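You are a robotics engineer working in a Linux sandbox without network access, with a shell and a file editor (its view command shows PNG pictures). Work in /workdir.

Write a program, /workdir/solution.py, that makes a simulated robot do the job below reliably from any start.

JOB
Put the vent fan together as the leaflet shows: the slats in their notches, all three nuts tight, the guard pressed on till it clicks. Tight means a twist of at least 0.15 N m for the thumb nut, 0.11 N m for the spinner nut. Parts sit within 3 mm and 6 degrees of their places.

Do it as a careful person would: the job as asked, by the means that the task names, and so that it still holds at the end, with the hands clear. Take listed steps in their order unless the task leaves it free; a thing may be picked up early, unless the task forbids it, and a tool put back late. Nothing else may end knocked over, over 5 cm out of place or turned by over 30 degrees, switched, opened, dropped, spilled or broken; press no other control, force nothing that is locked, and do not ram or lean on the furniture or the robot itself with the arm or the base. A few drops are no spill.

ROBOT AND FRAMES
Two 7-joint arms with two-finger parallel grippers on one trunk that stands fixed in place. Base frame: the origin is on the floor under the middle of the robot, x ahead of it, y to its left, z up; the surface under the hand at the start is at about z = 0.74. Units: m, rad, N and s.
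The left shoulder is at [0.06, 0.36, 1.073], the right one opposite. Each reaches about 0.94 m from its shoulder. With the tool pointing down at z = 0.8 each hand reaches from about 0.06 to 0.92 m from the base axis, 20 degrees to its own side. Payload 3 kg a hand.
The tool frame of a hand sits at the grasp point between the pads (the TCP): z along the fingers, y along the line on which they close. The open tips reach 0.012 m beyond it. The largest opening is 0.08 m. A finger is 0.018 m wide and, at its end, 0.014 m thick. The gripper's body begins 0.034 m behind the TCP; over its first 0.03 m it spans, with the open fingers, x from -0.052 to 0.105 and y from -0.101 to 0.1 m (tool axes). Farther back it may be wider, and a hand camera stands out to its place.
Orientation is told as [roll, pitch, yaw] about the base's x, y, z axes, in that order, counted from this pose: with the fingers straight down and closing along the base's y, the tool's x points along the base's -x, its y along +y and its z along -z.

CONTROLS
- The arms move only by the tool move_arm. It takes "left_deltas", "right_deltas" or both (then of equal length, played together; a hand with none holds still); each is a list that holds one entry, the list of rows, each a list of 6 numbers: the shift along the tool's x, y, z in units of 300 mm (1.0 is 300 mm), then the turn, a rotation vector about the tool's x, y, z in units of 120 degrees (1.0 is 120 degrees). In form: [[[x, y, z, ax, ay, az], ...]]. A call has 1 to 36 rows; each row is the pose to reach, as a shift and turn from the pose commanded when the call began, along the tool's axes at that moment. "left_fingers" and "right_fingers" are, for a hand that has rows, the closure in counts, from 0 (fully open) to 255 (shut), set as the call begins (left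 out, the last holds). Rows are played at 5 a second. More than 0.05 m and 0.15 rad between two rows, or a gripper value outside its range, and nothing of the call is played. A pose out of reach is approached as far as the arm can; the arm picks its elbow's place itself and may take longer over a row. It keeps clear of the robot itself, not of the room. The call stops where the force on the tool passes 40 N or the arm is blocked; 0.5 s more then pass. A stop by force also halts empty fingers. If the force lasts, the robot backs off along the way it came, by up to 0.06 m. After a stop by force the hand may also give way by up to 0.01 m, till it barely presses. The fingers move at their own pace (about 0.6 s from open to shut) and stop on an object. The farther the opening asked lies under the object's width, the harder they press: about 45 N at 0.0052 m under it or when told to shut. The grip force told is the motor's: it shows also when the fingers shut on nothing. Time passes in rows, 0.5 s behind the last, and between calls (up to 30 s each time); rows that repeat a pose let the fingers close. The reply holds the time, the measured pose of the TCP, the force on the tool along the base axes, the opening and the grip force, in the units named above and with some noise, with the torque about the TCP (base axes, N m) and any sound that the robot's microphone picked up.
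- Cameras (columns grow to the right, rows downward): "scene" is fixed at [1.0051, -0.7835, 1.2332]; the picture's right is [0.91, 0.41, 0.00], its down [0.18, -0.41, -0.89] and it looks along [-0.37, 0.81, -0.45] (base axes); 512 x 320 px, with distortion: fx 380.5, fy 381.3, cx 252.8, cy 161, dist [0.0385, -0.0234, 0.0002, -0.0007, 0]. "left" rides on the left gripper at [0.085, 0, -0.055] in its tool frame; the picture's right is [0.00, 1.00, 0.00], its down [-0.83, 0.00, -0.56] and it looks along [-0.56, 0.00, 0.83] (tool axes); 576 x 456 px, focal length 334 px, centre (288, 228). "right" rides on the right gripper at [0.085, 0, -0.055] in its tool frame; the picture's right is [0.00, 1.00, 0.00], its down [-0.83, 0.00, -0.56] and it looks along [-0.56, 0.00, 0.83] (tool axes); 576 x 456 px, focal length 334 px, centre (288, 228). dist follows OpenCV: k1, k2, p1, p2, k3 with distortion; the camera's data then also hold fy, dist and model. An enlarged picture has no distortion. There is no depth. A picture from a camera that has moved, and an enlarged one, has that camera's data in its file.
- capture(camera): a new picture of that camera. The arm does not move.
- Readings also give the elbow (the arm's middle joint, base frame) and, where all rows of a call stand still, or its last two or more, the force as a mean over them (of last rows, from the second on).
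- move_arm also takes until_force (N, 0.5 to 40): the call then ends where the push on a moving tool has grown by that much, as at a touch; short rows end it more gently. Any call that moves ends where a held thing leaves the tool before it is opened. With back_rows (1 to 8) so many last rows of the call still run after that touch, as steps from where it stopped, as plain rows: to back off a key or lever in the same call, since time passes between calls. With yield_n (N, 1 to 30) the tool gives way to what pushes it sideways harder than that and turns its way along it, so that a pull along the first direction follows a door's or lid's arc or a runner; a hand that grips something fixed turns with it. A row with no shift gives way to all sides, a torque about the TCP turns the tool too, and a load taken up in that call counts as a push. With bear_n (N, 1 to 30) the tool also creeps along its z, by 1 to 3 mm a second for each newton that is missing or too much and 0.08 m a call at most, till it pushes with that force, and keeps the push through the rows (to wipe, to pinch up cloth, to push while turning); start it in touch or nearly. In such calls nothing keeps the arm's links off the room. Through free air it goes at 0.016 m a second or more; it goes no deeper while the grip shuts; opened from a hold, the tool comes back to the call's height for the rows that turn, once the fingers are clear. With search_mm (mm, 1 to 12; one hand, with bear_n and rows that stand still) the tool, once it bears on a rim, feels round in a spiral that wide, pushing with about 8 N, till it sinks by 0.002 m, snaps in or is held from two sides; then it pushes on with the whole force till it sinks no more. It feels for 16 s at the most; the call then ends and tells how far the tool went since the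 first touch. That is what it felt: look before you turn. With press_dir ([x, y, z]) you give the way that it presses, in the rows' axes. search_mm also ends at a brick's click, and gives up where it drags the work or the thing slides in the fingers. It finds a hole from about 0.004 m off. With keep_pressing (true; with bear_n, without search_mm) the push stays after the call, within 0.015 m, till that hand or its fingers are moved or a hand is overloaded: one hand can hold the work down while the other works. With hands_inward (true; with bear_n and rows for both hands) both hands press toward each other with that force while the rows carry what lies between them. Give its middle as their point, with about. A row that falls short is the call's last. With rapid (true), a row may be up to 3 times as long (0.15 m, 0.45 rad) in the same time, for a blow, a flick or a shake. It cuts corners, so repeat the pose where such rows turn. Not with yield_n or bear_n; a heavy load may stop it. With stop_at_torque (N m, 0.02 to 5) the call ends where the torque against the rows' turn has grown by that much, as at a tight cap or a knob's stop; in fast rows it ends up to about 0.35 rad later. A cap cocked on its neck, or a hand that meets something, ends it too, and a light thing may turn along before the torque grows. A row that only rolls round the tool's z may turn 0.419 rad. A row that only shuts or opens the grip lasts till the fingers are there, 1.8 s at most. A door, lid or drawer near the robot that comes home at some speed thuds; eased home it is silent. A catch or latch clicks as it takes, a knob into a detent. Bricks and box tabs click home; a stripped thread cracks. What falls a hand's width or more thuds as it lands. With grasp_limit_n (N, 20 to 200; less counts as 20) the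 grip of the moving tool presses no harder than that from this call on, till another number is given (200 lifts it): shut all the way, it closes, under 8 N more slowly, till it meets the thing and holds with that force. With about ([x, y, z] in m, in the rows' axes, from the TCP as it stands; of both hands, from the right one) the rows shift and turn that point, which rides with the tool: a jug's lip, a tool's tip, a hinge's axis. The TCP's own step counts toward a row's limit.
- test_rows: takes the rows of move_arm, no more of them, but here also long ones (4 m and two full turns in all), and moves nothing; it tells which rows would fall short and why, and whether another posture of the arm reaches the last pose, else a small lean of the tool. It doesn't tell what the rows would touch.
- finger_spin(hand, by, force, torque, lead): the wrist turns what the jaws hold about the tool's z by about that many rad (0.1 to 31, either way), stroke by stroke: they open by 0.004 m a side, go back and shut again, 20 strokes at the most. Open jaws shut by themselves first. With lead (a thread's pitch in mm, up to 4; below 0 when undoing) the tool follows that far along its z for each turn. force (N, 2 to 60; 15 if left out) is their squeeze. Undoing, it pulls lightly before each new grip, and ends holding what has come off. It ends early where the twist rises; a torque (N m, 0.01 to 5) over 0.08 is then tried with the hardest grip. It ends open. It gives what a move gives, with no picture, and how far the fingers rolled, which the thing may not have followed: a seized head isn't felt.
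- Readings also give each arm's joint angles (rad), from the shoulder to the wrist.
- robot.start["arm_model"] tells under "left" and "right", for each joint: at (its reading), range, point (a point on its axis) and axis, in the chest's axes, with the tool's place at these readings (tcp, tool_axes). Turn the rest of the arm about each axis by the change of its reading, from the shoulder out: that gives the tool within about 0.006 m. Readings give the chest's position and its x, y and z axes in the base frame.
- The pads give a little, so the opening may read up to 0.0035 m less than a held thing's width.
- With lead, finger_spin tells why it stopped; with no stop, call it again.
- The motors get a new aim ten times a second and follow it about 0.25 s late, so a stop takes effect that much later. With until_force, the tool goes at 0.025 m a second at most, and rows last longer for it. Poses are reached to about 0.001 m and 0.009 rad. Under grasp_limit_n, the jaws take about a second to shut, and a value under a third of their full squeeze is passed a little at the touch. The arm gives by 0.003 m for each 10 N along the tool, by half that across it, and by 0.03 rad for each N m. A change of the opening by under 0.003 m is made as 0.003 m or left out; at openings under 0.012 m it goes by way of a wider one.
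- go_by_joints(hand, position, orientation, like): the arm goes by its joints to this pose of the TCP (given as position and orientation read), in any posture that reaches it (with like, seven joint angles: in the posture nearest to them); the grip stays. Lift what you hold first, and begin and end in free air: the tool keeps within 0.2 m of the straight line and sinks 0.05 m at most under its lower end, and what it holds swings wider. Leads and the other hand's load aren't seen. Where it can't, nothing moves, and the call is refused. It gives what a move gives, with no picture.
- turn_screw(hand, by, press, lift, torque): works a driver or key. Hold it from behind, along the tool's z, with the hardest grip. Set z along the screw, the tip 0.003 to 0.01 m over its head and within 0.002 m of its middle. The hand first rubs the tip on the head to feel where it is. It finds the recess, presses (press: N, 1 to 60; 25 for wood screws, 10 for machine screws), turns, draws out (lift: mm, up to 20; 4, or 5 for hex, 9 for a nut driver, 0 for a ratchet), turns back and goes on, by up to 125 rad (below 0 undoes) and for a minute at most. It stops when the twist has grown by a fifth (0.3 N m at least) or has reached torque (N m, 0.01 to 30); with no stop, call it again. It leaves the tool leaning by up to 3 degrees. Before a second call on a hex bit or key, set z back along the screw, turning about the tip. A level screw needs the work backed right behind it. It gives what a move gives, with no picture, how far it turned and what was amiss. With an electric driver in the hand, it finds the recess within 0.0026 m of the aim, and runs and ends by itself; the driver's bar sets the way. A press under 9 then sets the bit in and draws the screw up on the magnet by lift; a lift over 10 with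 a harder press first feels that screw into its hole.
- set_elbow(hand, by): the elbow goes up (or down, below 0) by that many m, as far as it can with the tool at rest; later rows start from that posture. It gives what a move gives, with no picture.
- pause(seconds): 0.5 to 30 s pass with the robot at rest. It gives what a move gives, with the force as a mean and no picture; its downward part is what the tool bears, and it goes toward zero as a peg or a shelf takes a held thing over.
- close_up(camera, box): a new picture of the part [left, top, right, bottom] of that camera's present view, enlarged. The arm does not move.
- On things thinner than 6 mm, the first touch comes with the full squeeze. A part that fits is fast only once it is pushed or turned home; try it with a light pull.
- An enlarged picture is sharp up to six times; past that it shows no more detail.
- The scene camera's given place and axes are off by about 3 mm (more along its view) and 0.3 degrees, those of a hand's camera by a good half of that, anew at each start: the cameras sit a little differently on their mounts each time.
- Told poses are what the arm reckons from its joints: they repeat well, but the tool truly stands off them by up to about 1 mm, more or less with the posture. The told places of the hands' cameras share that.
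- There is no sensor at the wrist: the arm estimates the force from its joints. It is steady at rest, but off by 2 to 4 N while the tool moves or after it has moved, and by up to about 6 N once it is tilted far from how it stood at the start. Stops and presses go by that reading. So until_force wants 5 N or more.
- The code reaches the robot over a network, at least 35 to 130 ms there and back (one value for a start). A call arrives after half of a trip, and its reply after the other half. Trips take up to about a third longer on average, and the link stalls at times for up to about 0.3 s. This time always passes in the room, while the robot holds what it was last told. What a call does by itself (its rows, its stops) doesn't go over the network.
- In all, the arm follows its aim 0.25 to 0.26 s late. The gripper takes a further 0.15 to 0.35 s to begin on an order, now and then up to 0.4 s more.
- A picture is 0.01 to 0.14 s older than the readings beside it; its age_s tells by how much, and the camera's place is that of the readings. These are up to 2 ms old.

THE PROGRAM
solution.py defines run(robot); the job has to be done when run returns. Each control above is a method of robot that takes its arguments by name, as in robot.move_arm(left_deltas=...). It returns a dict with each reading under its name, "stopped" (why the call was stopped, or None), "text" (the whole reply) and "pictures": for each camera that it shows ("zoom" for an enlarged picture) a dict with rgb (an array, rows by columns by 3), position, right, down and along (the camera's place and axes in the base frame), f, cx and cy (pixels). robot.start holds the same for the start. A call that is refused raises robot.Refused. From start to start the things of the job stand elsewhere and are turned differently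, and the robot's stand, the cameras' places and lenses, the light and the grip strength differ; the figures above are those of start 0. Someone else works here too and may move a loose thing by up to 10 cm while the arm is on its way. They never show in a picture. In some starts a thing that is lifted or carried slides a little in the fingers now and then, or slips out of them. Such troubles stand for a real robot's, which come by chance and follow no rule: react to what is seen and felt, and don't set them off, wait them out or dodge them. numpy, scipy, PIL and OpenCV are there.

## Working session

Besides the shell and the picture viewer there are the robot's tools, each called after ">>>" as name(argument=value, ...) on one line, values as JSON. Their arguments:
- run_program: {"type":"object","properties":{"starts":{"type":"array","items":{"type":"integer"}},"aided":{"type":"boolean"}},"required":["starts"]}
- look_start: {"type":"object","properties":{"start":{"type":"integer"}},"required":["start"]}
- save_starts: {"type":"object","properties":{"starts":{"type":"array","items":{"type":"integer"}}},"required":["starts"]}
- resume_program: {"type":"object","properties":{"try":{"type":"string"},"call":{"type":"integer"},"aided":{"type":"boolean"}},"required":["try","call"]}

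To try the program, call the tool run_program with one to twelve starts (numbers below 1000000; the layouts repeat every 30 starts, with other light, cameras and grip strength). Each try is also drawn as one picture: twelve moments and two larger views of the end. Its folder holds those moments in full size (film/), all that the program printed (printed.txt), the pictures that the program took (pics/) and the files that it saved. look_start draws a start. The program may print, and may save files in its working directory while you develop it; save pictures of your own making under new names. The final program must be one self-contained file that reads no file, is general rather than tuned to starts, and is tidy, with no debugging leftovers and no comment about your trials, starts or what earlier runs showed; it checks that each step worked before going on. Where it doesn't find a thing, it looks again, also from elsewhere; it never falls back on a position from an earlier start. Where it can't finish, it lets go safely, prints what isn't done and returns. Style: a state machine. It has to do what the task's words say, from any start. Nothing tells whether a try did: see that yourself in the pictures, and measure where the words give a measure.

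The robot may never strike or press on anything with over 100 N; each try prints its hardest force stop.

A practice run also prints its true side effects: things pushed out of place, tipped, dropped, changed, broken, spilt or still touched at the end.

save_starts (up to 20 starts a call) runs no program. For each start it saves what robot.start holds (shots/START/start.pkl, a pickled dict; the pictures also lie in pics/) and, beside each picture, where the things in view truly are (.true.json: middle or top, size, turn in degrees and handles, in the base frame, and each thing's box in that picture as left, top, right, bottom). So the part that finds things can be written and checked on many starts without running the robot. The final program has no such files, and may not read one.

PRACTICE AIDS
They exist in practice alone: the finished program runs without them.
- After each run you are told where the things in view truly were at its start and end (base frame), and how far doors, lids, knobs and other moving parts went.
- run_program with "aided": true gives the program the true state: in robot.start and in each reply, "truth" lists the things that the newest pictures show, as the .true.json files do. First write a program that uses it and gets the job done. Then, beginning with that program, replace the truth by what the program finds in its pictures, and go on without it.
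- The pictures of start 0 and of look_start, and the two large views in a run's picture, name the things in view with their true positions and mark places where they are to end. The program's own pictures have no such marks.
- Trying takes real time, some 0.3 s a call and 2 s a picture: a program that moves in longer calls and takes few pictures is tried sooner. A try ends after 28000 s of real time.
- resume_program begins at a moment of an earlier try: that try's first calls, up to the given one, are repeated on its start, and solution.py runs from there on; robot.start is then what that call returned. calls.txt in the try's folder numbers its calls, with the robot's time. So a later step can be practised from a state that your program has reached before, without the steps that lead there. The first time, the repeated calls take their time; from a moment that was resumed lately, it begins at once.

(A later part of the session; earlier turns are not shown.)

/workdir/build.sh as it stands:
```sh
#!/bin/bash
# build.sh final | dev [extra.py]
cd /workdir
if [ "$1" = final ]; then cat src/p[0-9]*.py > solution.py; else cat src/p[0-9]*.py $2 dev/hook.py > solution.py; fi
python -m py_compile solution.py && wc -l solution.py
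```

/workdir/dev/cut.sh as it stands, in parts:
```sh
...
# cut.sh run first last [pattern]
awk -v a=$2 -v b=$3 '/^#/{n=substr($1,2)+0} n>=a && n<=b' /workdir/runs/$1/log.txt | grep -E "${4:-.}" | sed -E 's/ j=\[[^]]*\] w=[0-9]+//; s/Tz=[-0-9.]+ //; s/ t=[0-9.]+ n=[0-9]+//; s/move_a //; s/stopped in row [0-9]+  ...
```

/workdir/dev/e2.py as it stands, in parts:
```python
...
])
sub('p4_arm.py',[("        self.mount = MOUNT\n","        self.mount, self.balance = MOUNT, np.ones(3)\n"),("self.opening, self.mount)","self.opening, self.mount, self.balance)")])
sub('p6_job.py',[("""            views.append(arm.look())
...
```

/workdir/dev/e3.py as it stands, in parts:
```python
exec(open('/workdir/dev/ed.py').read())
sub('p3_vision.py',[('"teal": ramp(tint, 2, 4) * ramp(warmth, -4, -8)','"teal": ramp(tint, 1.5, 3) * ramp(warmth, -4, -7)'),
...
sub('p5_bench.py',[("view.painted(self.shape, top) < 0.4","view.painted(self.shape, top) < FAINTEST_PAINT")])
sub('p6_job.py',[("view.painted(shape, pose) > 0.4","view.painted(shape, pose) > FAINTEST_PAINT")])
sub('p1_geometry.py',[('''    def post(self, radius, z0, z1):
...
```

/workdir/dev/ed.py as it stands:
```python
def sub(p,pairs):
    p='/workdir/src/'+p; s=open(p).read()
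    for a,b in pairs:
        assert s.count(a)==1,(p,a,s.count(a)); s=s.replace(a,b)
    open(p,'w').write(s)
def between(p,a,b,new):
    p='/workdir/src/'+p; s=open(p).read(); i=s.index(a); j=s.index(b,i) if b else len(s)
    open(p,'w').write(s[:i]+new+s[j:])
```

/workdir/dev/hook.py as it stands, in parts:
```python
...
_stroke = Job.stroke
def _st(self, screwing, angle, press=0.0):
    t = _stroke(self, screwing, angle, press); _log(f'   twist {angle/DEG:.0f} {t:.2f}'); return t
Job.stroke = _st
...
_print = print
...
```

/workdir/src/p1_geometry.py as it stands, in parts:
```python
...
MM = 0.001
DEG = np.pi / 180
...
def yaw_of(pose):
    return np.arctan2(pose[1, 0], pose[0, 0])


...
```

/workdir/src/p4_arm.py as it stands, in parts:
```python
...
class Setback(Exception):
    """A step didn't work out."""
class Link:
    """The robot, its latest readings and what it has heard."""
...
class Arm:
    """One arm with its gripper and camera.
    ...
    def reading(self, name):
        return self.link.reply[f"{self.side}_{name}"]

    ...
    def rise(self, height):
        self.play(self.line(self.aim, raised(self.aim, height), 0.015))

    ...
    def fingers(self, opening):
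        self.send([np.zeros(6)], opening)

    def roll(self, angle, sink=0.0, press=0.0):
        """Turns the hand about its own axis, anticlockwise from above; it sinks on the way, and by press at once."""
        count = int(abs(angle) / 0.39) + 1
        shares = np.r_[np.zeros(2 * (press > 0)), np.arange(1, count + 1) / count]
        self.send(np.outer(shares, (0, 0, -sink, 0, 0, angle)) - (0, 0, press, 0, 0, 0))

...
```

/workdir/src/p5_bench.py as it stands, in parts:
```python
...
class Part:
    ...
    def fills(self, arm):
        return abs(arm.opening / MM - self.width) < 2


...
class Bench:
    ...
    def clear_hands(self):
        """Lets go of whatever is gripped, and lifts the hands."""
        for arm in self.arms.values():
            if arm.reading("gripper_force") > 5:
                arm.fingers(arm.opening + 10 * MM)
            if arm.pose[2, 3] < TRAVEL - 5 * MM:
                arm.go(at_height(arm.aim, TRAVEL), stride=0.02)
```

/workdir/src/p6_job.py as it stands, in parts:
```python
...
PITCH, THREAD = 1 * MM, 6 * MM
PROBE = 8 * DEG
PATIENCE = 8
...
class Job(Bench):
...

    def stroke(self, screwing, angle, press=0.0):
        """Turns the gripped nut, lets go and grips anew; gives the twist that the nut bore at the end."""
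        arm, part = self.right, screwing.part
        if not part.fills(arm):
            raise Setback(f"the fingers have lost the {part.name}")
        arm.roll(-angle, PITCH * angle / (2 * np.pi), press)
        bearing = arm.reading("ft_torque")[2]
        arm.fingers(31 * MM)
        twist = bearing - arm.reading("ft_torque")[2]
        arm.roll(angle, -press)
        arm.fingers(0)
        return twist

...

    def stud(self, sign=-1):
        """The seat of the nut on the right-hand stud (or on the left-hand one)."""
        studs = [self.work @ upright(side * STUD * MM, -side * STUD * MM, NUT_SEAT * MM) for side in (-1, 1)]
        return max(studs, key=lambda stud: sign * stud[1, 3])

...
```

View /workdir/runs/039_start94/film.png

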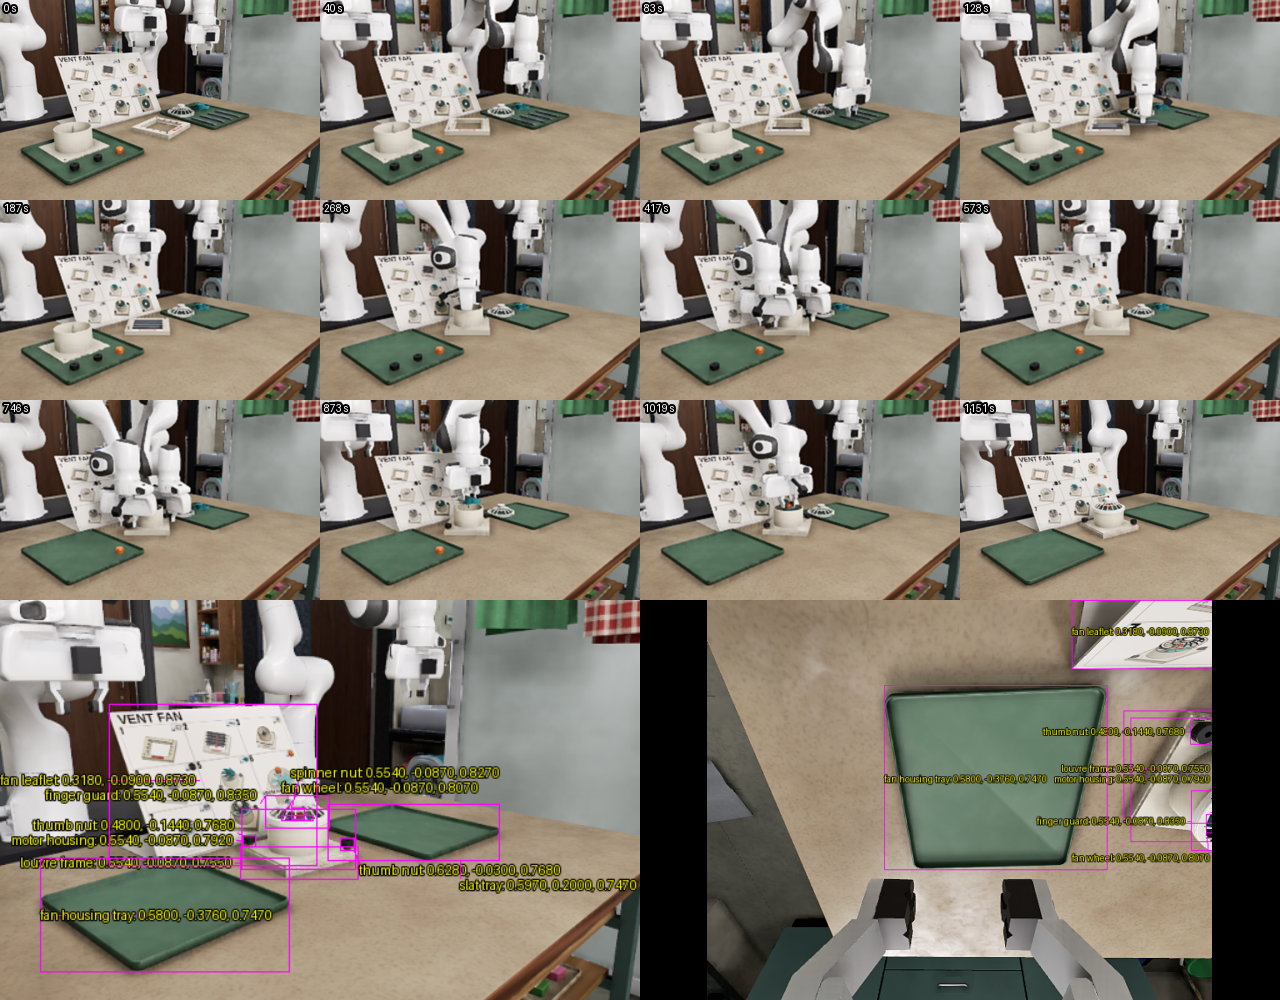

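```bash
cd /workdir && for s in 95; do awk '/^== spinner/{f=1} /^== guard/{f=0} f' runs/039_start$s/log.txt | tail -82 | sed -E 's/ j=\[[^]]*\] w=[0-9]+//; s/ t=[0-9.]+//; s/move_a //' | cut -c1-170; done
```

```text
   twist 8 0.01
#703 R n=3  p=[607.4, 62.3, 835.0] o=[0.0, 0.0, 162.2] F=[-5.3, -4.7, 8.8] Tz=-0.02 op=22.0 g=32.0 
#704 R n=1 {'right_fingers': 156} p=[607.3, 62.3, 835.0] o=[0.1, 0.0, 162.2] F=[-2.8, -1.8, 1.2] Tz=-0.02 op=31.0 g=0.1 
#705 R n=1  p=[607.2, 62.6, 835.2] o=[0.1, 0.1, 170.5] F=[-2.5, -0.6, 1.5] Tz=0.0 op=31.0 g=0.1 
#706 R n=1 {'right_fingers': 255} p=[607.3, 62.3, 835.1] o=[0.1, 0.1, 170.4] F=[-1.8, -0.2, 1.5] Tz=-0.02 op=21.8 g=31.8 
   twist 8 0.00
#707 R n=3  p=[607.3, 62.3, 835.0] o=[0.0, 0.1, 162.0] F=[-3.2, -1.9, 7.2] Tz=0.05 op=21.8 g=32.9 
#708 R n=1 {'right_fingers': 156} p=[607.3, 62.4, 835.0] o=[0.0, 0.1, 162.0] F=[-1.1, 1.3, -0.4] Tz=0.03 op=30.8 g=0.1 
#709 R n=1  p=[607.1, 62.6, 835.1] o=[0.1, 0.2, 170.2] F=[-1.6, 1.9, 1.0] Tz=0.03 op=30.8 g=0.0 
#710 R n=1 {'right_fingers': 255} p=[607.3, 62.4, 835.0] o=[0.1, 0.2, 170.2] F=[-1.5, 1.5, 0.8] Tz=0.01 op=22.0 g=31.9 
   twist 8 0.02
#711 R n=3  p=[607.3, 62.5, 835.0] o=[0.0, 0.2, 162.2] F=[-3.4, -3.7, 7.6] Tz=0.07 op=22.0 g=32.3 
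#712 R n=1 {'right_fingers': 156} p=[607.3, 62.5, 835.0] o=[0.0, 0.2, 162.2] F=[-0.9, -1.2, 0.3] Tz=0.08 op=30.8 g=0.1 
#713 R n=1  p=[607.6, 62.1, 835.0] o=[0.0, 0.2, 170.3] F=[-2.2, 0.1, -1.4] Tz=-0.11 op=30.8 g=0.2 
#714 R n=1 {'right_fingers': 255} p=[607.5, 62.1, 834.9] o=[0.0, 0.2, 170.3] F=[-2.4, 0.5, -1.5] Tz=-0.09 op=22.0 g=32.2 
   twist 8 -0.01
#715 R n=3  p=[607.5, 62.1, 834.8] o=[0.0, 0.3, 162.4] F=[-6.3, 0.1, 7.4] Tz=0.04 op=22.0 g=32.5 
#716 R n=1 {'right_fingers': 156} p=[607.5, 62.1, 834.8] o=[0.0, 0.3, 162.4] F=[-3.0, 1.9, 0.1] Tz=0.03 op=31.0 g=0.1 
#717 R n=1  p=[607.3, 62.4, 835.0] o=[0.0, 0.3, 170.2] F=[-1.4, 0.8, -0.2] Tz=0.01 op=31.0 g=0.0 
#718 R n=1 {'right_fingers': 255} p=[607.4, 62.3, 834.9] o=[0.0, 0.3, 170.2] F=[-0.9, 1.0, 0.2] Tz=-0.02 op=22.0 g=31.6 
   twist 8 0.01
#719 R n=3  p=[607.4, 62.3, 834.9] o=[-0.1, 0.4, 162.5] F=[-3.1, -0.4, 7.9] Tz=0.12 op=22.0 g=32.0 
#720 R n=1 {'right_fingers': 156} p=[607.4, 62.2, 834.9] o=[-0.1, 0.4, 162.4] F=[0.4, 1.0, 0.4] Tz=0.05 op=31.0 g=0.1 
#721 R n=1  p=[607.5, 62.8, 835.1] o=[0.3, 0.1, 170.3] F=[-1.9, 0.9, -0.1] Tz=-0.02 op=31.0 g=0.0 
#722 R n=1 {'right_fingers': 255} p=[607.6, 62.7, 835.0] o=[0.3, 0.1, 170.2] F=[-1.9, 0.9, 0.0] Tz=-0.01 op=21.8 g=32.3 
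   twist 8 0.07
#723 R n=3  p=[607.6, 62.8, 835.0] o=[0.1, 0.1, 162.4] F=[-4.0, -2.2, 7.3] Tz=0.07 op=21.8 g=31.9 
#724 R n=1 {'right_fingers': 156} p=[607.7, 62.8, 834.9] o=[0.2, 0.1, 162.4] F=[-1.1, -0.2, -0.3] Tz=-0.1 op=30.8 g=0.2 
#725 R n=1  p=[608.2, 62.3, 835.0] o=[0.2, 0.1, 170.1] F=[0.4, 1.1, 0.6] Tz=-0.04 op=30.8 g=0.1 
#726 R n=1 {'right_fingers': 255} p=[608.2, 62.3, 835.0] o=[0.2, 0.1, 170.0] F=[-0.2, 0.8, 0.5] Tz=0.01 op=22.0 g=31.9 
   twist 8 0.17
#727 R n=3  p=[608.9, 62.3, 834.9] o=[0.1, 0.2, 162.5] F=[-1.1, -2.7, 7.7] Tz=0.07 op=21.8 g=32.3 
#728 R n=1 {'right_fingers': 156} p=[608.8, 62.3, 834.9] o=[0.0, 0.2, 162.5] F=[-0.7, 0.9, 0.5] Tz=-0.03 op=30.8 g=0.0 
#729 R n=1  p=[608.2, 62.2, 835.0] o=[0.0, 0.3, 170.3] F=[-0.8, 1.0, 1.1] Tz=0.04 op=30.8 g=0.0 
#730 R n=1 {'right_fingers': 255} p=[607.9, 62.3, 834.8] o=[0.0, 0.3, 170.2] F=[-1.0, 1.1, 0.6] Tz=0.07 op=22.0 g=32.3 
   twist 8 0.10
#731 R n=3  p=[608.6, 62.2, 834.6] o=[0.0, 0.4, 162.6] F=[-3.1, -1.5, 7.1] Tz=0.06 op=21.8 g=31.6 
#732 R n=1 {'right_fingers': 156} p=[608.6, 62.2, 834.5] o=[0.0, 0.3, 162.4] F=[-2.2, 1.6, -0.2] Tz=-0.05 op=30.8 g=0.0 
#733 R n=1  p=[608.4, 62.5, 834.6] o=[0.0, 0.4, 170.1] F=[-1.2, 1.7, -0.6] Tz=-0.04 op=30.8 g=0.0 
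#734 R n=1 {'right_fingers': 255} p=[607.8, 63.2, 834.3] o=[0.0, 0.4, 170.1] F=[-1.3, 0.9, -0.8] Tz=0.03 op=22.0 g=32.5 
   twist 8 0.11
#735 R n=3  p=[608.6, 63.1, 834.1] o=[0.0, 0.2, 162.5] F=[-1.2, -0.1, 5.6] Tz=0.14 op=22.0 g=31.9 
#736 R n=1 {'right_fingers': 156} p=[608.6, 63.1, 834.1] o=[-0.1, 0.1, 162.4] F=[-1.0, 0.3, 1.0] Tz=0.04 op=30.8 g=0.1 
#737 R n=1  p=[607.5, 62.3, 835.1] o=[0.0, 0.1, 170.1] F=[1.3, 0.4, 1.6] Tz=0.03 op=30.8 g=0.0 
#738 R n=1 {'right_fingers': 255} p=[607.7, 62.2, 835.1] o=[0.0, 0.1, 170.1] F=[1.3, 0.4, 1.0] Tz=0.02 op=22.0 g=32.1 
   twist 8 0.10
#739 R n=3  p=[608.5, 62.2, 834.9] o=[0.0, 0.4, 162.4] F=[-3.1, -1.6, 8.0] Tz=0.08 op=22.0 g=32.9 
#740 R n=1 {'right_fingers': 156} p=[608.5, 62.1, 834.8] o=[0.0, 0.3, 162.4] F=[-1.1, 0.8, 0.6] Tz=0.0 op=30.8 g=0.1 
#741 R n=1  p=[607.9, 63.1, 835.3] o=[-0.2, 0.0, 170.2] F=[-0.7, 1.9, 0.9] Tz=0.04 op=30.8 g=0.1 
#742 R n=1 {'right_fingers': 255} p=[608.1, 62.7, 835.2] o=[0.1, 0.4, 170.1] F=[0.1, 1.3, 0.1] Tz=-0.06 op=22.0 g=31.1 
   twist 8 0.08
#743 R n=3  p=[609.0, 62.5, 834.8] o=[-0.1, 0.3, 162.4] F=[-0.7, 0.4, 6.9] Tz=0.11 op=22.0 g=32.4 
#744 R n=1 {'right_fingers': 156} p=[609.0, 62.4, 834.9] o=[0.0, 0.3, 162.3] F=[-1.6, 1.9, 0.6] Tz=0.01 op=30.8 g=0.1 
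#745 R n=1  p=[607.0, 62.6, 834.8] o=[0.0, 0.3, 170.5] F=[1.3, 1.4, 0.7] Tz=0.03 op=30.8 g=0.1 
#746 R n=1 {'right_fingers': 255} p=[607.8, 62.0, 835.0] o=[-0.1, 0.3, 170.0] F=[0.5, 1.8, 1.4] Tz=-0.01 op=22.0 g=32.3 
   twist 8 0.10
#747 R n=3  p=[608.8, 62.0, 834.9] o=[0.0, 0.3, 162.3] F=[-1.8, -2.2, 7.7] Tz=0.08 op=22.0 g=32.2 
#748 R n=1 {'right_fingers': 156} p=[608.9, 61.9, 834.8] o=[-0.1, 0.2, 162.2] F=[0.0, 1.0, 0.5] Tz=0.02 op=30.8 g=0.0 
#749 R n=1  p=[607.9, 62.3, 835.1] o=[0.2, 0.1, 170.3] F=[-0.2, 1.3, -0.2] Tz=0.08 op=30.8 g=0.0 
#750 R n=1 {'right_fingers': 255} p=[607.9, 62.4, 835.3] o=[0.1, 0.1, 170.3] F=[-0.9, -0.2, 0.6] Tz=0.02 op=22.0 g=31.6 
   twist 8 0.06
#751 R n=3  p=[608.6, 62.4, 834.9] o=[0.0, 0.3, 162.3] F=[-4.9, -2.0, 8.8] Tz=0.13 op=22.0 g=32.2 
#752 R n=1 {'right_fingers': 156} p=[608.6, 62.3, 834.9] o=[0.1, 0.3, 162.3] F=[-1.5, 0.2, 1.2] Tz=-0.01 op=30.8 g=0.2 
#753 R n=1  p=[608.6, 62.5, 835.2] o=[0.1, 0.3, 170.1] F=[-0.3, 0.7, 0.2] Tz=-0.16 op=30.8 g=0.1 
#754 R n=1 {'right_fingers': 255} p=[608.5, 62.5, 835.1] o=[0.1, 0.3, 170.1] F=[-0.3, 0.7, 0.3] Tz=-0.16 op=22.0 g=31.6 
   twist 8 0.14
#755 R n=3  p=[608.9, 62.7, 834.9] o=[-0.2, 0.2, 162.5] F=[0.3, -2.1, 6.5] Tz=0.22 op=22.0 g=32.1 
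#756 R n=1 {'right_fingers': 156} p=[608.8, 62.6, 834.9] o=[-0.2, 0.3, 162.4] F=[-0.9, 0.4, 0.2] Tz=0.04 op=31.0 g=0.1 
#757 R n=1  p=[608.3, 62.6, 835.2] o=[0.1, 0.2, 170.2] F=[-0.7, 1.6, 1.5] Tz=0.05 op=31.0 g=0.0 
#758 R n=1 {'right_fingers': 255} p=[608.3, 62.5, 835.1] o=[0.1, 0.2, 170.2] F=[-0.3, 0.9, 1.2] Tz=0.07 op=22.0 g=32.0 
   twist 8 0.18
#759 R n=1 {'right_fingers': 153} p=[608.4, 62.5, 835.1] o=[0.1, 0.2, 170.2] F=[-0.4, 1.4, 1.6] Tz=0.07 op=32.1 g=0.0 
#760 R n=4  p=[607.7, 62.5, 890.7] o=[0.1, 0.2, 170.1] F=[-1.8, 0.5, 1.1] Tz=0.05 op=32.1 g=0.0 
#761 R n=21  p=[564.7, 62.3, 968.6] o=[0.0, -0.2, 22.0] F=[0.6, 0.9, 0.5] Tz=0.09 op=32.1 g=0.0 
#762 R n=4  p=[557.6, 62.9, 980.3] o=[0.0, -0.2, -0.1] F=[0.4, 1.2, -0.8] Tz=-0.01 op=32.1 g=0.1 
#763 PIC 81 {'camera': 'right'}
   fit TUBE v=[81] 608.8 63.2 739.7 -0.0 -0.0 132.2 q=0.97 moved=[ 0.6  0.2 -0.4]
   fit BASE v=[81] 608.5 64.0 739.7 -0.0 -0.0 131.7 q=0.39 moved=[-0.3  0.8 -0. ]
   fit BASE v=[81] 608.2 62.8 739.8 -0.0 0.0 128.4 q=0.91 moved=[-0.6 -0.4  0.1]
   fit SPINNER v=[81] 608.4 63.2 817.5 -0.0 0.0 128.4 q=0.79 moved=[-0.4 -0.  -0.4]
   fit SPINNER v=[81] 608.3 63.2 817.6 -0.0 0.0 128.4 q=0.78 moved=[-0.5 -0.  -3.2]
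   fit SPINNER v=[81] 608.8 63.3 824.0 -0.0 0.0 128.4 q=0.25 moved=[-0.   0.1  0.2]
```

```bash
cd /workdir && for s in 90 91 92 93 94 95 96 97; do echo $s $(grep -oE 'op=2[12].[0-9] g=[0-9.]+' runs/039_start$s/log.txt | tail -3 | head -1); awk '/^== thumb/{f=1} /^== wheel/{f=0} f && /twist 8/{printf "%s ", $3} f && /twist 60/{n++} f && /^== thumb/{printf "| "}' runs/039_start$s/log.txt; echo; done; for r in runs/036_*; do echo $r $(grep -oE 'op=2[12].[0-9] g=[0-9.]+' $r/log.txt | tail -3 | head -1);  awk '/^== spinner/{f=1} /^== guard/{f=0} f && /twist (8|60)/{printf "%s ", $3}' $r/log.txt; echo; done
```

```text
90 op=21.6 g=39.2
| 0.01 -0.02 0.03 -0.03 0.05 0.02 -0.02 0.18 0.28 0.24 | | -0.02 -0.02 -0.02 0.00 0.05 0.13 0.17 0.15 0.28 0.25 
91 op=21.7 g=40.2
| 0.01 -0.02 -0.03 -0.02 0.02 0.04 -0.04 0.17 0.09 0.30 0.25 | | -0.04 -0.02 -0.03 -0.02 -0.01 0.03 0.14 0.24 0.30 
92 op=22.1 g=31.9
| -0.03 -0.02 -0.01 -0.04 -0.01 0.00 0.00 0.11 0.09 0.31 0.32 | | -0.01 0.00 0.01 -0.02 -0.04 0.09 0.07 0.13 0.24 0.26 
93 op=22.1 g=30.7
| 0.08 0.02 -0.02 -0.06 -0.02 0.06 0.09 0.04 0.08 0.27 0.28 | | -0.02 -0.02 -0.02 0.02 0.00 -0.02 0.08 0.08 0.15 0.26 0.37 
94 op=21.8 g=29.8
| -0.03 -0.02 -0.03 -0.02 -0.03 -0.08 0.01 0.07 0.19 0.36 0.14 0.25 | | -0.02 0.01 -0.04 0.00 -0.02 0.04 0.00 0.22 0.21 0.29 
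95 op=22.0 g=31.6
| -0.04 -0.08 -0.09 -0.02 -0.01 -0.04 0.02 0.16 0.12 0.24 0.36 | | -0.01 -0.02 0.02 -0.02 -0.01 -0.01 -0.03 -0.02 0.02 -0.01 -0.03 -0.02 0.06 0.14 0.13 0.15 0.17 0.22 
96 op=21.7 g=38.7
| 0.03 0.02 -0.03 -0.03 -0.04 0.04 0.17 0.20 0.25 0.33 | | -0.02 -0.01 -0.01 -0.01 0.14 0.13 0.23 0.25 
97 op=21.7 g=41.4
| -0.02 0.02 -0.02 -0.01 -0.02 0.00 0.04 0.01 -0.02 0.04 -0.03 -0.02 0.05 0.09 0.19 0.25 | | -0.01 -0.02 -0.02 -0.01 0.02 0.08 0.13 0.23 0.31 
runs/036_start15 op=21.7 g=33.2
0.02 0.02 -0.02 0.01 0.02 0.05 0.12 0.12 0.22 0.18 
runs/036_start16 op=21.8 g=30.0
-0.03 0.02 -0.02 0.01 0.01 0.05 0.11 0.14 0.25 0.25 
runs/036_start17 op=22.1 g=35.7
0.00 0.00 0.00 -0.01 0.06 0.09 0.15 0.18 0.15 0.15 0.14 0.17 
runs/036_start18 op=22.0 g=31.2
-0.03 0.05 0.05 -0.02 -0.01 0.12 0.15 0.10 0.12 0.17 0.31 
runs/036_start19 op=21.8 g=27.3
0.01 0.00 -0.02 -0.02 -0.03 0.01 0.05 0.09 0.10 0.21 0.27 
runs/036_start20 op=22.0 g=31.9
-0.01 -0.01 0.01 -0.02 -0.04 0.08 0.11 0.13 0.14 0.17 0.12 0.22 
runs/036_start21 op=22.0 g=39.7
-0.01 0.04 -0.02 0.00 0.02 0.06 0.10 0.18 0.29 
runs/036_start71 op=21.8 g=39.1
0.01 0.01 0.01 0.00 0.00 0.06 0.11 0.04 0.11 0.14 0.19 0.29 
```

```bash
cd /workdir && ls runs | tr '\n' ' '; ls runs/039_start95; cat runs/039_start95/printed.txt | head; ls dev
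```

```text
001_start0 003_start0 004_start0 005_start0 006_start0 007_start0 008_start0 009_start0 010_start0 011_start0 012_start0 013_start0 014_start0 015_start0 016_start0 017_start0 017_start10 017_start3 017_start5 019_start1 019_start11 019_start12 019_start13 019_start14 019_start2 019_start3 019_start4 019_start6 019_start7 019_start8 019_start9 020_start0 020_start1 020_start13 020_start2 020_start3 020_start4 021_start0 021_start1 021_start3 021_start4 022_start0 023_start0 024_start3 025_start0 026_start0 026_start1 026_start2 026_start4 026_start5 026_start6 027_start4 028_start2 028_start4 028_start7 028_start8 029_start0 029_start1 029_start10 029_start11 029_start12 029_start3 029_start5 029_start9 030_start30 030_start31 030_start33 030_start35 030_start36 030_start39 030_start40 030_start41 030_start42 030_start43 030_start44 030_start62 031_start60 031_start61 031_start63 031_start64 031_start65 031_start66 031_start67 031_start68 032_start66 033_start66 034_start66 035_start66 036_start15 036_start16 036_start17 036_start18 036_start19 036_start20 036_start21 036_start71 037_start35 038_start61 039_start90 039_start91 039_start92 039_start93 039_start94 039_start95 039_start96 039_start97 calls.txt
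film
film.png
log.txt
pics
printed.txt
solution.py
views.pkl
Done.
askew.pkl
askew2.pkl
base.py
bench_case.py
c1.py
c2.py
c3.py
c4.py
case_views.pkl
cut.sh
dig.py
drop.py
drops.py
e1.py
e10.py
e11.py
e12.py
e2.py
e3.py
e4.py
e5.py
e6.py
e7.py
e8.py
e9.py
ed.py
hook.py
lay.py
lib.py
mounts.pkl
s1.py
s2.py
s3.py
s4.py
s5.py
s6.py
s7.py
s8.py
slatobs.pkl
strokes.py
t1.py
t10.py
t2.py
t3.py
t4.py
t5.py
t6.py
t7.py
t8.py
t9.py
tk.py
twist.py
v1.py
v2.py
v3.py
x1.py
x2.py
x3.py
x4.py
x5.py
x6.py
```

```bash
cd /workdir && grep -l "finger_spin" dev/*.py src_v1/* 2>/dev/null; grep -h -i "finger" runs/0{0,1}*_start0/printed.txt | grep -vi "_fingers\|finger guard" | cut -c1-400 | head -30; cat dev/twist.py | head -40; cat dev/strokes.py | head -30
```

```text
dev/x3.py
finger_spin right t=129.1 p=[0.7102, -0.0804, 0.7893] o=[0.0, -0.004, 1.356] F=[2.1, 2.1, 0.8] T=[-0.18, 0.33, -0.01] el=[0.3398, -0.2691, 1.2139] op=0.0346 g=0.1 ['fingers rolled: 0.995', 'strokes: 1']
finger_spin right t=136.2 p=[0.7101, -0.08, 0.7894] o=[0.002, -0.002, 0.354] F=[1.8, 1.7, -0.6] T=[-0.25, 0.19, -0.04] el=[0.3309, -0.2463, 1.216] op=0.0348 g=0.0 ['fingers rolled: 0.995', 'strokes: 1']
finger_spin right t=160.9 p=[0.7112, -0.0806, 0.7901] o=[-0.009, -0.002, 1.107] F=[0.5, 1.1, 0.3] T=[-0.09, 0.14, -0.06] el=[0.3401, -0.269, 1.2139] op=0.0348 g=0.2 ['fingers rolled: 2.409', 'strokes: 4', 'stopped: the twist at the wrist rose to the torque asked for']
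finger_spin right t=173.9 p=[0.7108, -0.0816, 0.7907] o=[-0.026, 0.005, 0.742] F=[0.5, 2.4, 0.8] T=[-0.28, 0.16, -0.07] el=[0.335, -0.257, 1.216] op=0.0348 g=0.0 ['fingers rolled: 0.157', 'strokes: 2', 'stopped: the twist at the wrist rose to the torque asked for']
finger_spin right t=225.0 p=[0.7079, -0.0826, 0.7903] o=[-0.017, -0.014, -1.327] F=[1.6, 1.8, -0.2] T=[-0.24, 0.19, 0.05] el=[0.3129, -0.2071, 1.2119] op=0.0348 g=0.0 ['fingers rolled: 7.086', 'strokes: 8', 'stopped: the twist at the wrist rose to the torque asked for']
import re,sys,numpy as np
L=[l for l in open(f'/workdir/runs/{sys.argv[1]}/log.txt').read().split('\n') if l.startswith('== ') or (l.startswith('#') and ' R t=' in l)]
state=None; out=[]
T=lambda l: float(re.search(r'Tz=(\S+)',l)[1]); G=lambda l: float(re.search(r' g=(\S+)',l)[1]); Y=lambda l: float(re.search(r'o=\[.*?, .*?, (.*?)\]',l)[1])
for a,b in zip(L,L[1:]):
    if a.startswith('== '):
        if a[3:]!='block':
            if out: print(state,' '.join(out)); out=[]
            state=a[3:]
        continue
    if state in('screw_nut','spinner') and b.startswith('#') and G(a)>10 and G(b)<5: out.append(f'{T(a)-T(b):.2f}/{Y(a)-Y(b):.1f}')
import re,sys
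L=open(f'/workdir/runs/{sys.argv[1]}/log.txt').read().split('\n')
state=None; out=[]; last={}
for i,l in enumerate(L):
    if l.startswith('== ') and l[3:] not in('block',): 
        if out: print(state,'\n  '+'\n  '.join(' | '.join(out[k:k+3]) for k in range(0,len(out),3))); out=[]
        state=l[3:]
    m=re.match(r'\s+TRUTH (thumb nut|spinner nut|louvre frame|fan wheel) \[(.*?)\] (\S+) (\S+) \[(.*?),',l)
    if m: last[m[1]]=(m[2],m[3],m[5])
    if state in('screw_nut','spinner') and l.startswith('#') and ' R t=' in l and "fingers" not in l and float(re.search(r' g=(\S+)',l)[1])>10:
        for l2 in L[i+1:i+14]:
            if l2.startswith('#'): break
            m=re.match(r'\s+TRUTH (thumb nut|spinner nut|louvre frame|fan wheel) \[(.*?)\] (\S+) (\S+) \[(.*?),',l2)
            if m: last[m[1]]=(m[2],m[3],m[5])
        p=re.search(r'p=\[(.*?)\] o=\[(.*?)\] F=\[(.*?)\] Tz=(\S+)',l); k='thumb nut' if state=='screw_nut' else 'spinner nut'
        op=re.search(r'op=(\S+)',l)[1]
        out.append(f"{l.split()[0]} z{p[1].split(', ')[2]} Fz{p[3].split(', ')[2]} T{p[4]} op{op} n{last.get(k,'---')[1]},{last.get(k,'---')[2]} f{last['louvre frame'][1]}"+(' STOP' if 'stopped' in l else '')+(' HEARD' if 'heard' in l else ''))
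```

```bash
cd /workdir && ls runs/039_start95/pics | tail -30; grep -n "PIC" runs/039_start95/log.txt | tail -12; tail -5 runs/039_start95/calls.txt; sed -n '755,762p' runs/039_start95/calls.txt | cut -c1-200
```

```text
684_left.json
684_left.png
687_right.json
687_right.png
690_right.json
690_right.png
692_right.json
692_right.png
695_right.json
695_right.png
699_right.json
699_right.png
701_right.json
701_right.png
819_right.json
819_right.png
822_left.json
822_left.png
824_left.json
824_left.png
826_left.json
826_left.png
828_left.json
828_left.png
832_left.json
832_left.png
835_left.json
835_left.png
844_left.json
844_left.png
990:#640 PIC 77 {'camera': 'right'}
993:#642 PIC 78 {'camera': 'right'}
999:#646 PIC 79 {'camera': 'right'}
1002:#648 PIC 80 {'camera': 'right'}
1149:#763 PIC 81 {'camera': 'right'}
1159:#766 PIC 82 {'camera': 'left'}
1163:#768 PIC 83 {'camera': 'left'}
1167:#770 PIC 84 {'camera': 'left'}
1170:#772 PIC 85 {'camera': 'left'}
1176:#776 PIC 86 {'camera': 'left'}
1179:#778 PIC 87 {'camera': 'left'}
1194:#787 PIC 88 {'camera': 'left'}
784 1081.0 s move_arm
785 1082.6 s move_arm
786 1084.2 s move_arm
787 1084.2 s capture
788 1088.3 s move_arm
755 1033.0 s move_arm
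756 1034.5 s move_arm
757 1035.3 s move_arm
758 1036.2 s move_arm
759 1037.4 s move_arm
760 1038.8 s move_arm
761 1043.5 s move_arm
762 1044.8 s move_arm
```

```bash
cd /workdir && cat > dev/x7.py <<'EOF'


def run(robot):
    link = Link(robot); arm = Arm(link, 'right')
    def truth():
        r = robot.capture(camera='right')
        t = {x['name']: x for x in r.get('truth') or []}
        return {k: (t[k]['yaw'], t[k]['centre'][2]) for k in ('spinner nut', 'motor housing') if k in t}
    def stroke(angle, press, back=None):
        arm.roll(-angle * DEG, 0, press * MM)
        a, fz, op = arm.reading('ft_torque')[2], arm.reading('ft_force')[2], arm.opening
        arm.fingers(31 * MM)
        b = arm.reading('ft_torque')[2]
        arm.roll((angle if back is None else back) * DEG, -press * MM)
        arm.fingers(0)
        return f'{a - b:.2f}/{fz:.0f}/{op * 1000:.1f}'
    def height(dz):
        arm.fingers(31 * MM); arm.rise(dz * MM); arm.fingers(0)
    _print('start', truth())
    robot.close_up(camera='right', box=[200, 200, 380, 380])
    _print('press4', [stroke(8, 4) for _ in range(5)], truth())
    _print('press0', [stroke(8, 0) for _ in range(5)], truth())
    _print('press4 20deg', [stroke(20, 4) for _ in range(4)], truth())
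    height(-3)
    _print('lower3 press4', [stroke(8, 4) for _ in range(5)], truth())
    height(5)
    _print('higher2 press4', [stroke(8, 4) for _ in range(5)], truth())
    height(-2)
    _print('walk', [stroke(8, 4, 4) for _ in range(16)], truth())
EOF
./build.sh dev dev/x7.py
```

```text
1651 solution.py
```

>>> resume_program(try="039_start95", call=758, aided=true)

```text
start 95: the program crashed; ended at 1084 s after 47 calls; force stops 0; side effects: none; picture: runs/040_start95/film.png
truly, at the start (base frame, m): louvre frame middle [0.646, 0.097, 0.755], turned 94.0 degrees; louvre slat middle [0.733, 0.261, 0.749], turned -176.0 degrees; louvre slat middle [0.729, 0.316, 0.749], turned -176.0 degrees; louvre slat middle [0.725, 0.371, 0.749], turned -176.0 degrees; louvre slat middle [0.721, 0.425, 0.749], turned -176.0 degrees; motor housing middle [0.582, -0.199, 0.78], turned 90.0 degrees; fan wheel middle [0.575, 0.4, 0.755], turned 94.0 degrees; thumb nut middle [0.716, -0.274, 0.752], turned 90.0 degrees; thumb nut middle [0.715, -0.204, 0.752], turned 90.0 degrees; spinner nut middle [0.715, -0.129, 0.753], turned 90.0 degrees; finger guard middle [0.584, 0.273, 0.765], turned 94.0 degrees; fan leaflet middle [0.374, 0.038, 0.873], turned 90.0 degrees; slat tray middle [0.66, 0.338, 0.747], turned 94.0 degrees; fan housing tray middle [0.63, -0.199, 0.747], turned 90.0 degrees
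truly, at the end (base frame, m): louvre frame middle [0.609, 0.062, 0.755], turned 165.0 degrees; louvre slat middle [0.619, 0.102, 0.751], turned 165.0 degrees; louvre slat middle [0.612, 0.075, 0.751], turned 165.0 degrees; louvre slat middle [0.598, 0.02, 0.751], turned 165.0 degrees; louvre slat middle [0.606, 0.048, 0.751], turned 165.0 degrees; motor housing middle [0.61, 0.062, 0.792], turned 165.0 degrees; fan wheel middle [0.61, 0.062, 0.807], turned 38.0 degrees; thumb nut middle [0.69, 0.109, 0.768], turned -139.0 degrees; spinner nut middle [0.61, 0.062, 0.827], turned 114.0 degrees; finger guard middle [0.584, 0.273, 0.765], turned 94.0 degrees; fan leaflet middle [0.374, 0.038, 0.873], turned 90.0 degrees; fan housing tray middle [0.63, -0.199, 0.747], turned 90.0 degrees; slat tray middle [0.66, 0.338, 0.747], turned 94.0 degrees
start {'spinner nut': (167.0, 0.827), 'motor housing': (-142.0, 0.792)}
press4 ['0.08/9/22.0', '0.21/5/22.2', '0.20/8/22.0', '0.32/6/22.0', '0.17/6/21.8'] {'spinner nut': (150.0, 0.827), 'motor housing': (-159.0, 0.792)}
press0 ['0.11/0/21.8', '0.02/2/21.8', '0.10/-1/21.8', '0.03/1/22.0', '0.10/1/22.0'] {'spinner nut': (130.0, 0.827), 'motor housing': (-179.0, 0.792)}
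Traceback (most recent call last):
  File "solution.py", line 676, in call
    self.reply = getattr(self.robot, control)(**arguments)
                 ~~~~~~~~~~~~~~~~~~~~~~~~~~~~^^^^^^^^^^^^^
  File "solution.py", line 1602, in call
    r = getattr(s.r, name)(**k); s.n += 1
Refused: row 1 steps farther than a row can; nothing moved

The above exception was the direct cause of the following exception:

Traceback (most recent call last):
  File "solution.py", line 1642, in run
    try: _run(_Logged(robot))
         ~~~~^^^^^^^^^^^^^^^^
  File "solution.py", line 1578, in run
    _print('press4 20deg', [stroke(20, 4) for _ in range(4)], truth())
                            ~~~~~~^^^^^^^
  File "solution.py", line 1569, in stroke
    arm.roll((angle if back is None else back) * DEG, -press * MM)
    ~~~~~~~~^^^^^^^^^^^^^^^^^^^^^^^^^^^^^^^^^^^^^^^^^^^^^^^^^^^^^^
  File "solution.py", line 796, in roll
    self.send(np.outer(shares, (0, 0, -sink, 0, 0, angle)) - (0, 0, press, 0, 0, 0))
    ~~~~~~~~~^^^^^^^^^^^^^^^^^^^^^^^^^^^^^^^^^^^^^^^^^^^^^^^^^^^^^^^^^^^^^^^^^^^^^^^
  File "solution.py", line 736, in send
    stopped = self.link.call("move_arm", **options)["stopped"]
              ~~~~~~~~~~~~~~^^^^^^^^^^^^^^^^^^^^^^^
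  File "solution.py", line 678, in call
    raise Setback(f"{control} was refused: {refusal}") from refusal
<run_path>.Setback: move_arm was refused: row 1 steps farther than a row can; nothing moved
```

```bash
cd /workdir && cat > dev/x7.py <<'EOF'


def run(robot):
    link = Link(robot); arm = Arm(link, 'right')
    def truth():
        r = robot.capture(camera='right')
        t = {x['name']: x for x in r.get('truth') or []}
        return [t[k]['yaw'] for k in ('spinner nut', 'motor housing') if k in t]
    def stroke(angle, press, walk=0):
        y0, t0 = np.degrees(yaw_of(arm.pose)), truth()
        arm.roll(-angle * DEG, 0, press * MM)
        a, fz, op = arm.reading('ft_torque')[2], arm.reading('ft_force')[2], arm.opening
        arm.fingers(31 * MM)
        b = arm.reading('ft_torque')[2]
        arm.roll(angle * DEG, -press * MM)
        if walk: arm.roll(-walk * DEG)
        arm.fingers(0)
        t1 = truth()
        return f'{(y0 - t0[0]) % 360:.0f}:{a - b:.2f}/F{fz:.0f}/{op * 1000:.1f}/n{t0[0] - t1[0]:.0f}/h{t0[1] - t1[1]:.0f}'
    def height(dz):
        arm.fingers(31 * MM); arm.rise(dz * MM); arm.fingers(0)
    _print('start', truth())
    robot.close_up(camera='right', box=[200, 200, 380, 380])
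    _print('walk', *[stroke(8, 4, 7) for _ in range(16)], truth())
    height(-3)
    _print('lower3', *[stroke(8, 4, -5) for _ in range(12)], truth())
    height(3)
    _print('press7', *[stroke(8, 7, 7) for _ in range(10)], truth())
EOF
./build.sh dev dev/x7.py
```

```text
1650 solution.py
```

>>> resume_program(try="039_start95", call=758, aided=true)

```text
start 95: the program crashed; ended at 1175 s after 176 calls; force stops 1, the hardest at 40 N; side effects: none; picture: runs/041_start95/film.png
truly, at the start (base frame, m): louvre frame middle [0.646, 0.097, 0.755], turned 94.0 degrees; louvre slat middle [0.733, 0.261, 0.749], turned -176.0 degrees; louvre slat middle [0.729, 0.316, 0.749], turned -176.0 degrees; louvre slat middle [0.725, 0.371, 0.749], turned -176.0 degrees; louvre slat middle [0.721, 0.425, 0.749], turned -176.0 degrees; motor housing middle [0.582, -0.199, 0.78], turned 90.0 degrees; fan wheel middle [0.575, 0.4, 0.755], turned 94.0 degrees; thumb nut middle [0.716, -0.274, 0.752], turned 90.0 degrees; thumb nut middle [0.715, -0.204, 0.752], turned 90.0 degrees; spinner nut middle [0.715, -0.129, 0.753], turned 90.0 degrees; finger guard middle [0.584, 0.273, 0.765], turned 94.0 degrees; fan leaflet middle [0.374, 0.038, 0.873], turned 90.0 degrees; slat tray middle [0.66, 0.338, 0.747], turned 94.0 degrees; fan housing tray middle [0.63, -0.199, 0.747], turned 90.0 degrees
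truly, at the end (base frame, m): louvre frame middle [0.612, 0.086, 0.755], turned 118.0 degrees; louvre slat middle [0.649, 0.105, 0.751], turned 118.0 degrees; louvre slat middle [0.624, 0.093, 0.751], turned 118.0 degrees; louvre slat middle [0.575, 0.065, 0.751], turned 118.0 degrees; louvre slat middle [0.6, 0.079, 0.751], turned 118.0 degrees; motor housing middle [0.613, 0.086, 0.792], turned 118.0 degrees; fan wheel middle [0.613, 0.086, 0.807], turned -11.0 degrees; thumb nut middle [0.523, 0.113, 0.768], turned -53.0 degrees; thumb nut middle [0.701, 0.06, 0.768], turned 174.0 degrees; spinner nut middle [0.613, 0.086, 0.827], turned 70.0 degrees; finger guard middle [0.584, 0.273, 0.765], turned 94.0 degrees; fan leaflet middle [0.374, 0.038, 0.873], turned 90.0 degrees; fan housing tray middle [0.63, -0.199, 0.747], turned 90.0 degrees; slat tray middle [0.66, 0.338, 0.747], turned 94.0 degrees
start [167.0, -142.0]
walk 3:0.24/F8/22.2/n3/h3 359:0.10/F7/22.0/n0/h0 352:0.17/F4/21.8/n1/h1 346:0.22/F6/21.8/n5/h4 344:0.15/F7/21.8/n6/h7 343:0.26/F10/21.8/n7/h7 343:0.26/F6/21.8/n6/h6 342:0.29/F8/21.8/n7/h7 342:0.19/F7/21.8/n7/h-353 342:0.22/F6/21.8/n7/h7 342:0.29/F6/21.8/n7/h7 342:0.25/F8/21.8/n7/h7 342:0.21/F8/21.8/n7/h7 342:0.22/F8/21.8/n7/h7 342:0.22/F6/21.8/n7/h7 342:0.12/F6/21.8/n8/h8 [75.0, 126.0]
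Traceback (most recent call last):
  File "solution.py", line 1641, in run
    try: _run(_Logged(robot))
         ~~~~^^^^^^^^^^^^^^^^
  File "solution.py", line 1581, in run
    _print('lower3', *[stroke(8, 4, -5) for _ in range(12)], truth())
                       ~~~~~~^^^^^^^^^^
  File "solution.py", line 1566, in stroke
    arm.roll(-angle * DEG, 0, press * MM)
    ~~~~~~~~^^^^^^^^^^^^^^^^^^^^^^^^^^^^^
  File "solution.py", line 796, in roll
    self.send(np.outer(shares, (0, 0, -sink, 0, 0, angle)) - (0, 0, press, 0, 0, 0))
    ~~~~~~~~~^^^^^^^^^^^^^^^^^^^^^^^^^^^^^^^^^^^^^^^^^^^^^^^^^^^^^^^^^^^^^^^^^^^^^^^
  File "solution.py", line 740, in send
    raise Setback(f"the {self.side} arm was stopped: {stopped}")
<run_path>.Setback: the right arm was stopped: stopped in row 3 (right hand): the force on the tool passed its limit at 40 N (the readings are from after the stop); the commanded pose is now the measured one
```

```bash
cd /workdir && grep -l -i crack runs/*/log.txt runs/*/printed.txt 2>/dev/null; cat dev/ed.py; cp -r src src_v5 && python - <<'EOF'
exec(open('dev/ed.py').read())
sub('p4_arm.py', [("""        shares = np.r_[np.zeros(2 * (press > 0)), np.arange(1, count + 1) / count]
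""", """        shares = np.r_[np.zeros(2 * (press != 0)), np.arange(1, count + 1) / count]
""")])
between('p6_job.py', "    def stroke(self", "    def stud(self", '''    def stroke(self, screwing, angle, back, press=0.0):
        """Turns the gripped nut, lets go, turns back and grips anew; gives the twist that the nut bore at the end."""
        arm, part = self.right, screwing.part
        if not part.fills(arm):
            raise Setback(f"the fingers have lost the {part.name}")
        arm.roll(-angle, PITCH * angle / (2 * np.pi), press)
        bearing = arm.reading("ft_torque")[2]
        arm.fingers(31 * MM)
        twist = bearing - arm.reading("ft_torque")[2]
        arm.roll(back, press=-press)
        arm.fingers(0)
        return twist

    def screw(self, screwing, height):
        """Runs the gripped nut down by about this height, then goes on in short strokes till it bears its twist.

        The short strokes follow on from each other, so that the fingers come off a corner of the nut onto a flat.
        """
        turn = 2 * np.pi * height / PITCH - 60 * DEG
        while turn > PROBE:
            angle = min(turn, screwing.stroke)
            self.stroke(screwing, angle, angle)
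            turn -= angle
        tight = 0
        for bout in range(18):
            if bout > 4:
                self.stroke(screwing, 60 * DEG, 60 * DEG)
            for back in (0, 0, 3 * PROBE):
                tight += self.stroke(screwing, PROBE, back, screwing.press) > 1.6 * screwing.twist
                if tight == 2:
                    return self.clear_hands()
        raise Setback(f"the {screwing.part.name} doesn't come tight")

''')
sub('p6_job.py', [("PROBE = 8 * DEG", "PROBE = 10 * DEG")])
s=open('dev/hook.py').read()
s=s.replace("def _st(self, screwing, angle, press=0.0):\n    t = _stroke(self, screwing, angle, press)","def _st(self, screwing, angle, back, press=0.0):\n    t = _stroke(self, screwing, angle, back, press)")
open('dev/hook.py','w').write(s)
EOF
sed -n '/def stroke/,/def stud/p' src/p6_job.py | head -50; grep -n "twist 120" runs/039_start95/log.txt; awk '/^== spinner/{f=1} f' runs/039_start95/log.txt | grep -B2 -A2 "twist 120" | cut -c1-120
```

```text
def sub(p,pairs):
    p='/workdir/src/'+p; s=open(p).read()
    for a,b in pairs:
        assert s.count(a)==1,(p,a,s.count(a)); s=s.replace(a,b)
    open(p,'w').write(s)
def between(p,a,b,new):
    p='/workdir/src/'+p; s=open(p).read(); i=s.index(a); j=s.index(b,i) if b else len(s)
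    open(p,'w').write(s[:i]+new+s[j:])
    def stroke(self, screwing, angle, back, press=0.0):
        """Turns the gripped nut, lets go, turns back and grips anew; gives the twist that the nut bore at the end."""
        arm, part = self.right, screwing.part
        if not part.fills(arm):
            raise Setback(f"the fingers have lost the {part.name}")
        arm.roll(-angle, PITCH * angle / (2 * np.pi), press)
        bearing = arm.reading("ft_torque")[2]
        arm.fingers(31 * MM)
        twist = bearing - arm.reading("ft_torque")[2]
        arm.roll(back, press=-press)
        arm.fingers(0)
        return twist

    def screw(self, screwing, height):
        """Runs the gripped nut down by about this height, then goes on in short strokes till it bears its twist.

        The short strokes follow on from each other, so that the fingers come off a corner of the nut onto a flat.
        """
        turn = 2 * np.pi * height / PITCH - 60 * DEG
        while turn > PROBE:
            angle = min(turn, screwing.stroke)
            self.stroke(screwing, angle, angle)
            turn -= angle
        tight = 0
        for bout in range(18):
            if bout > 4:
                self.stroke(screwing, 60 * DEG, 60 * DEG)
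            for back in (0, 0, 3 * PROBE):
                tight += self.stroke(screwing, PROBE, back, screwing.press) > 1.6 * screwing.twist
                if tight == 2:
                    return self.clear_hands()
        raise Setback(f"the {screwing.part.name} doesn't come tight")

    def stud(self, sign=-1):
1069:   twist 120 0.08
#697 move_a R t=962.8 n=6  p=[608.3, 62.4, 834.9] o=[0.1, 0.2, 170.5] F=[-0.9, 0.3, 0.8] Tz=0.05 j=[0.464, 0.749, 0.225]
#698 move_a R t=963.8 n=1 {'right_fingers': 255} p=[608.2, 62.8, 834.8] o=[0.1, 0.2, 170.0] F=[-0.6, 0.5, 1.2] Tz=0.1 j=
   twist 120 0.08
#699 move_a R t=964.9 n=3  p=[608.3, 62.8, 834.7] o=[0.1, 0.2, 162.0] F=[-3.3, -2.3, 6.6] Tz=0.09 j=[0.487, 0.747, 0.201
#700 move_a R t=966.5 n=1 {'right_fingers': 156} p=[608.3, 62.8, 834.7] o=[0.1, 0.2, 162.0] F=[-0.5, -0.2, -0.5] Tz=0.08
```

```bash
cd /workdir && sed -i 's/> 1.6 \* screwing.twist/> 1.5 * screwing.twist/' src/p6_job.py && ./build.sh dev && cat > dev/tw.sh <<'EOF'
#!/bin/bash
for r in /workdir/runs/$1_start*; do echo -n "${r##*/} $(grep -oE 'op=2[12].[0-9] g=[0-9.]+' $r/log.txt | tail -3 | head -1 | cut -d' ' -f2) "; awk '/^== (thumb|spinner)/{printf "| "} /twist 10 /{printf "%s ", $3}' $r/log.txt | sed -E 's/-?0\.0[0-4] //g'; echo; done
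EOF
chmod +x dev/tw.sh
```

```text
1629 solution.py
```

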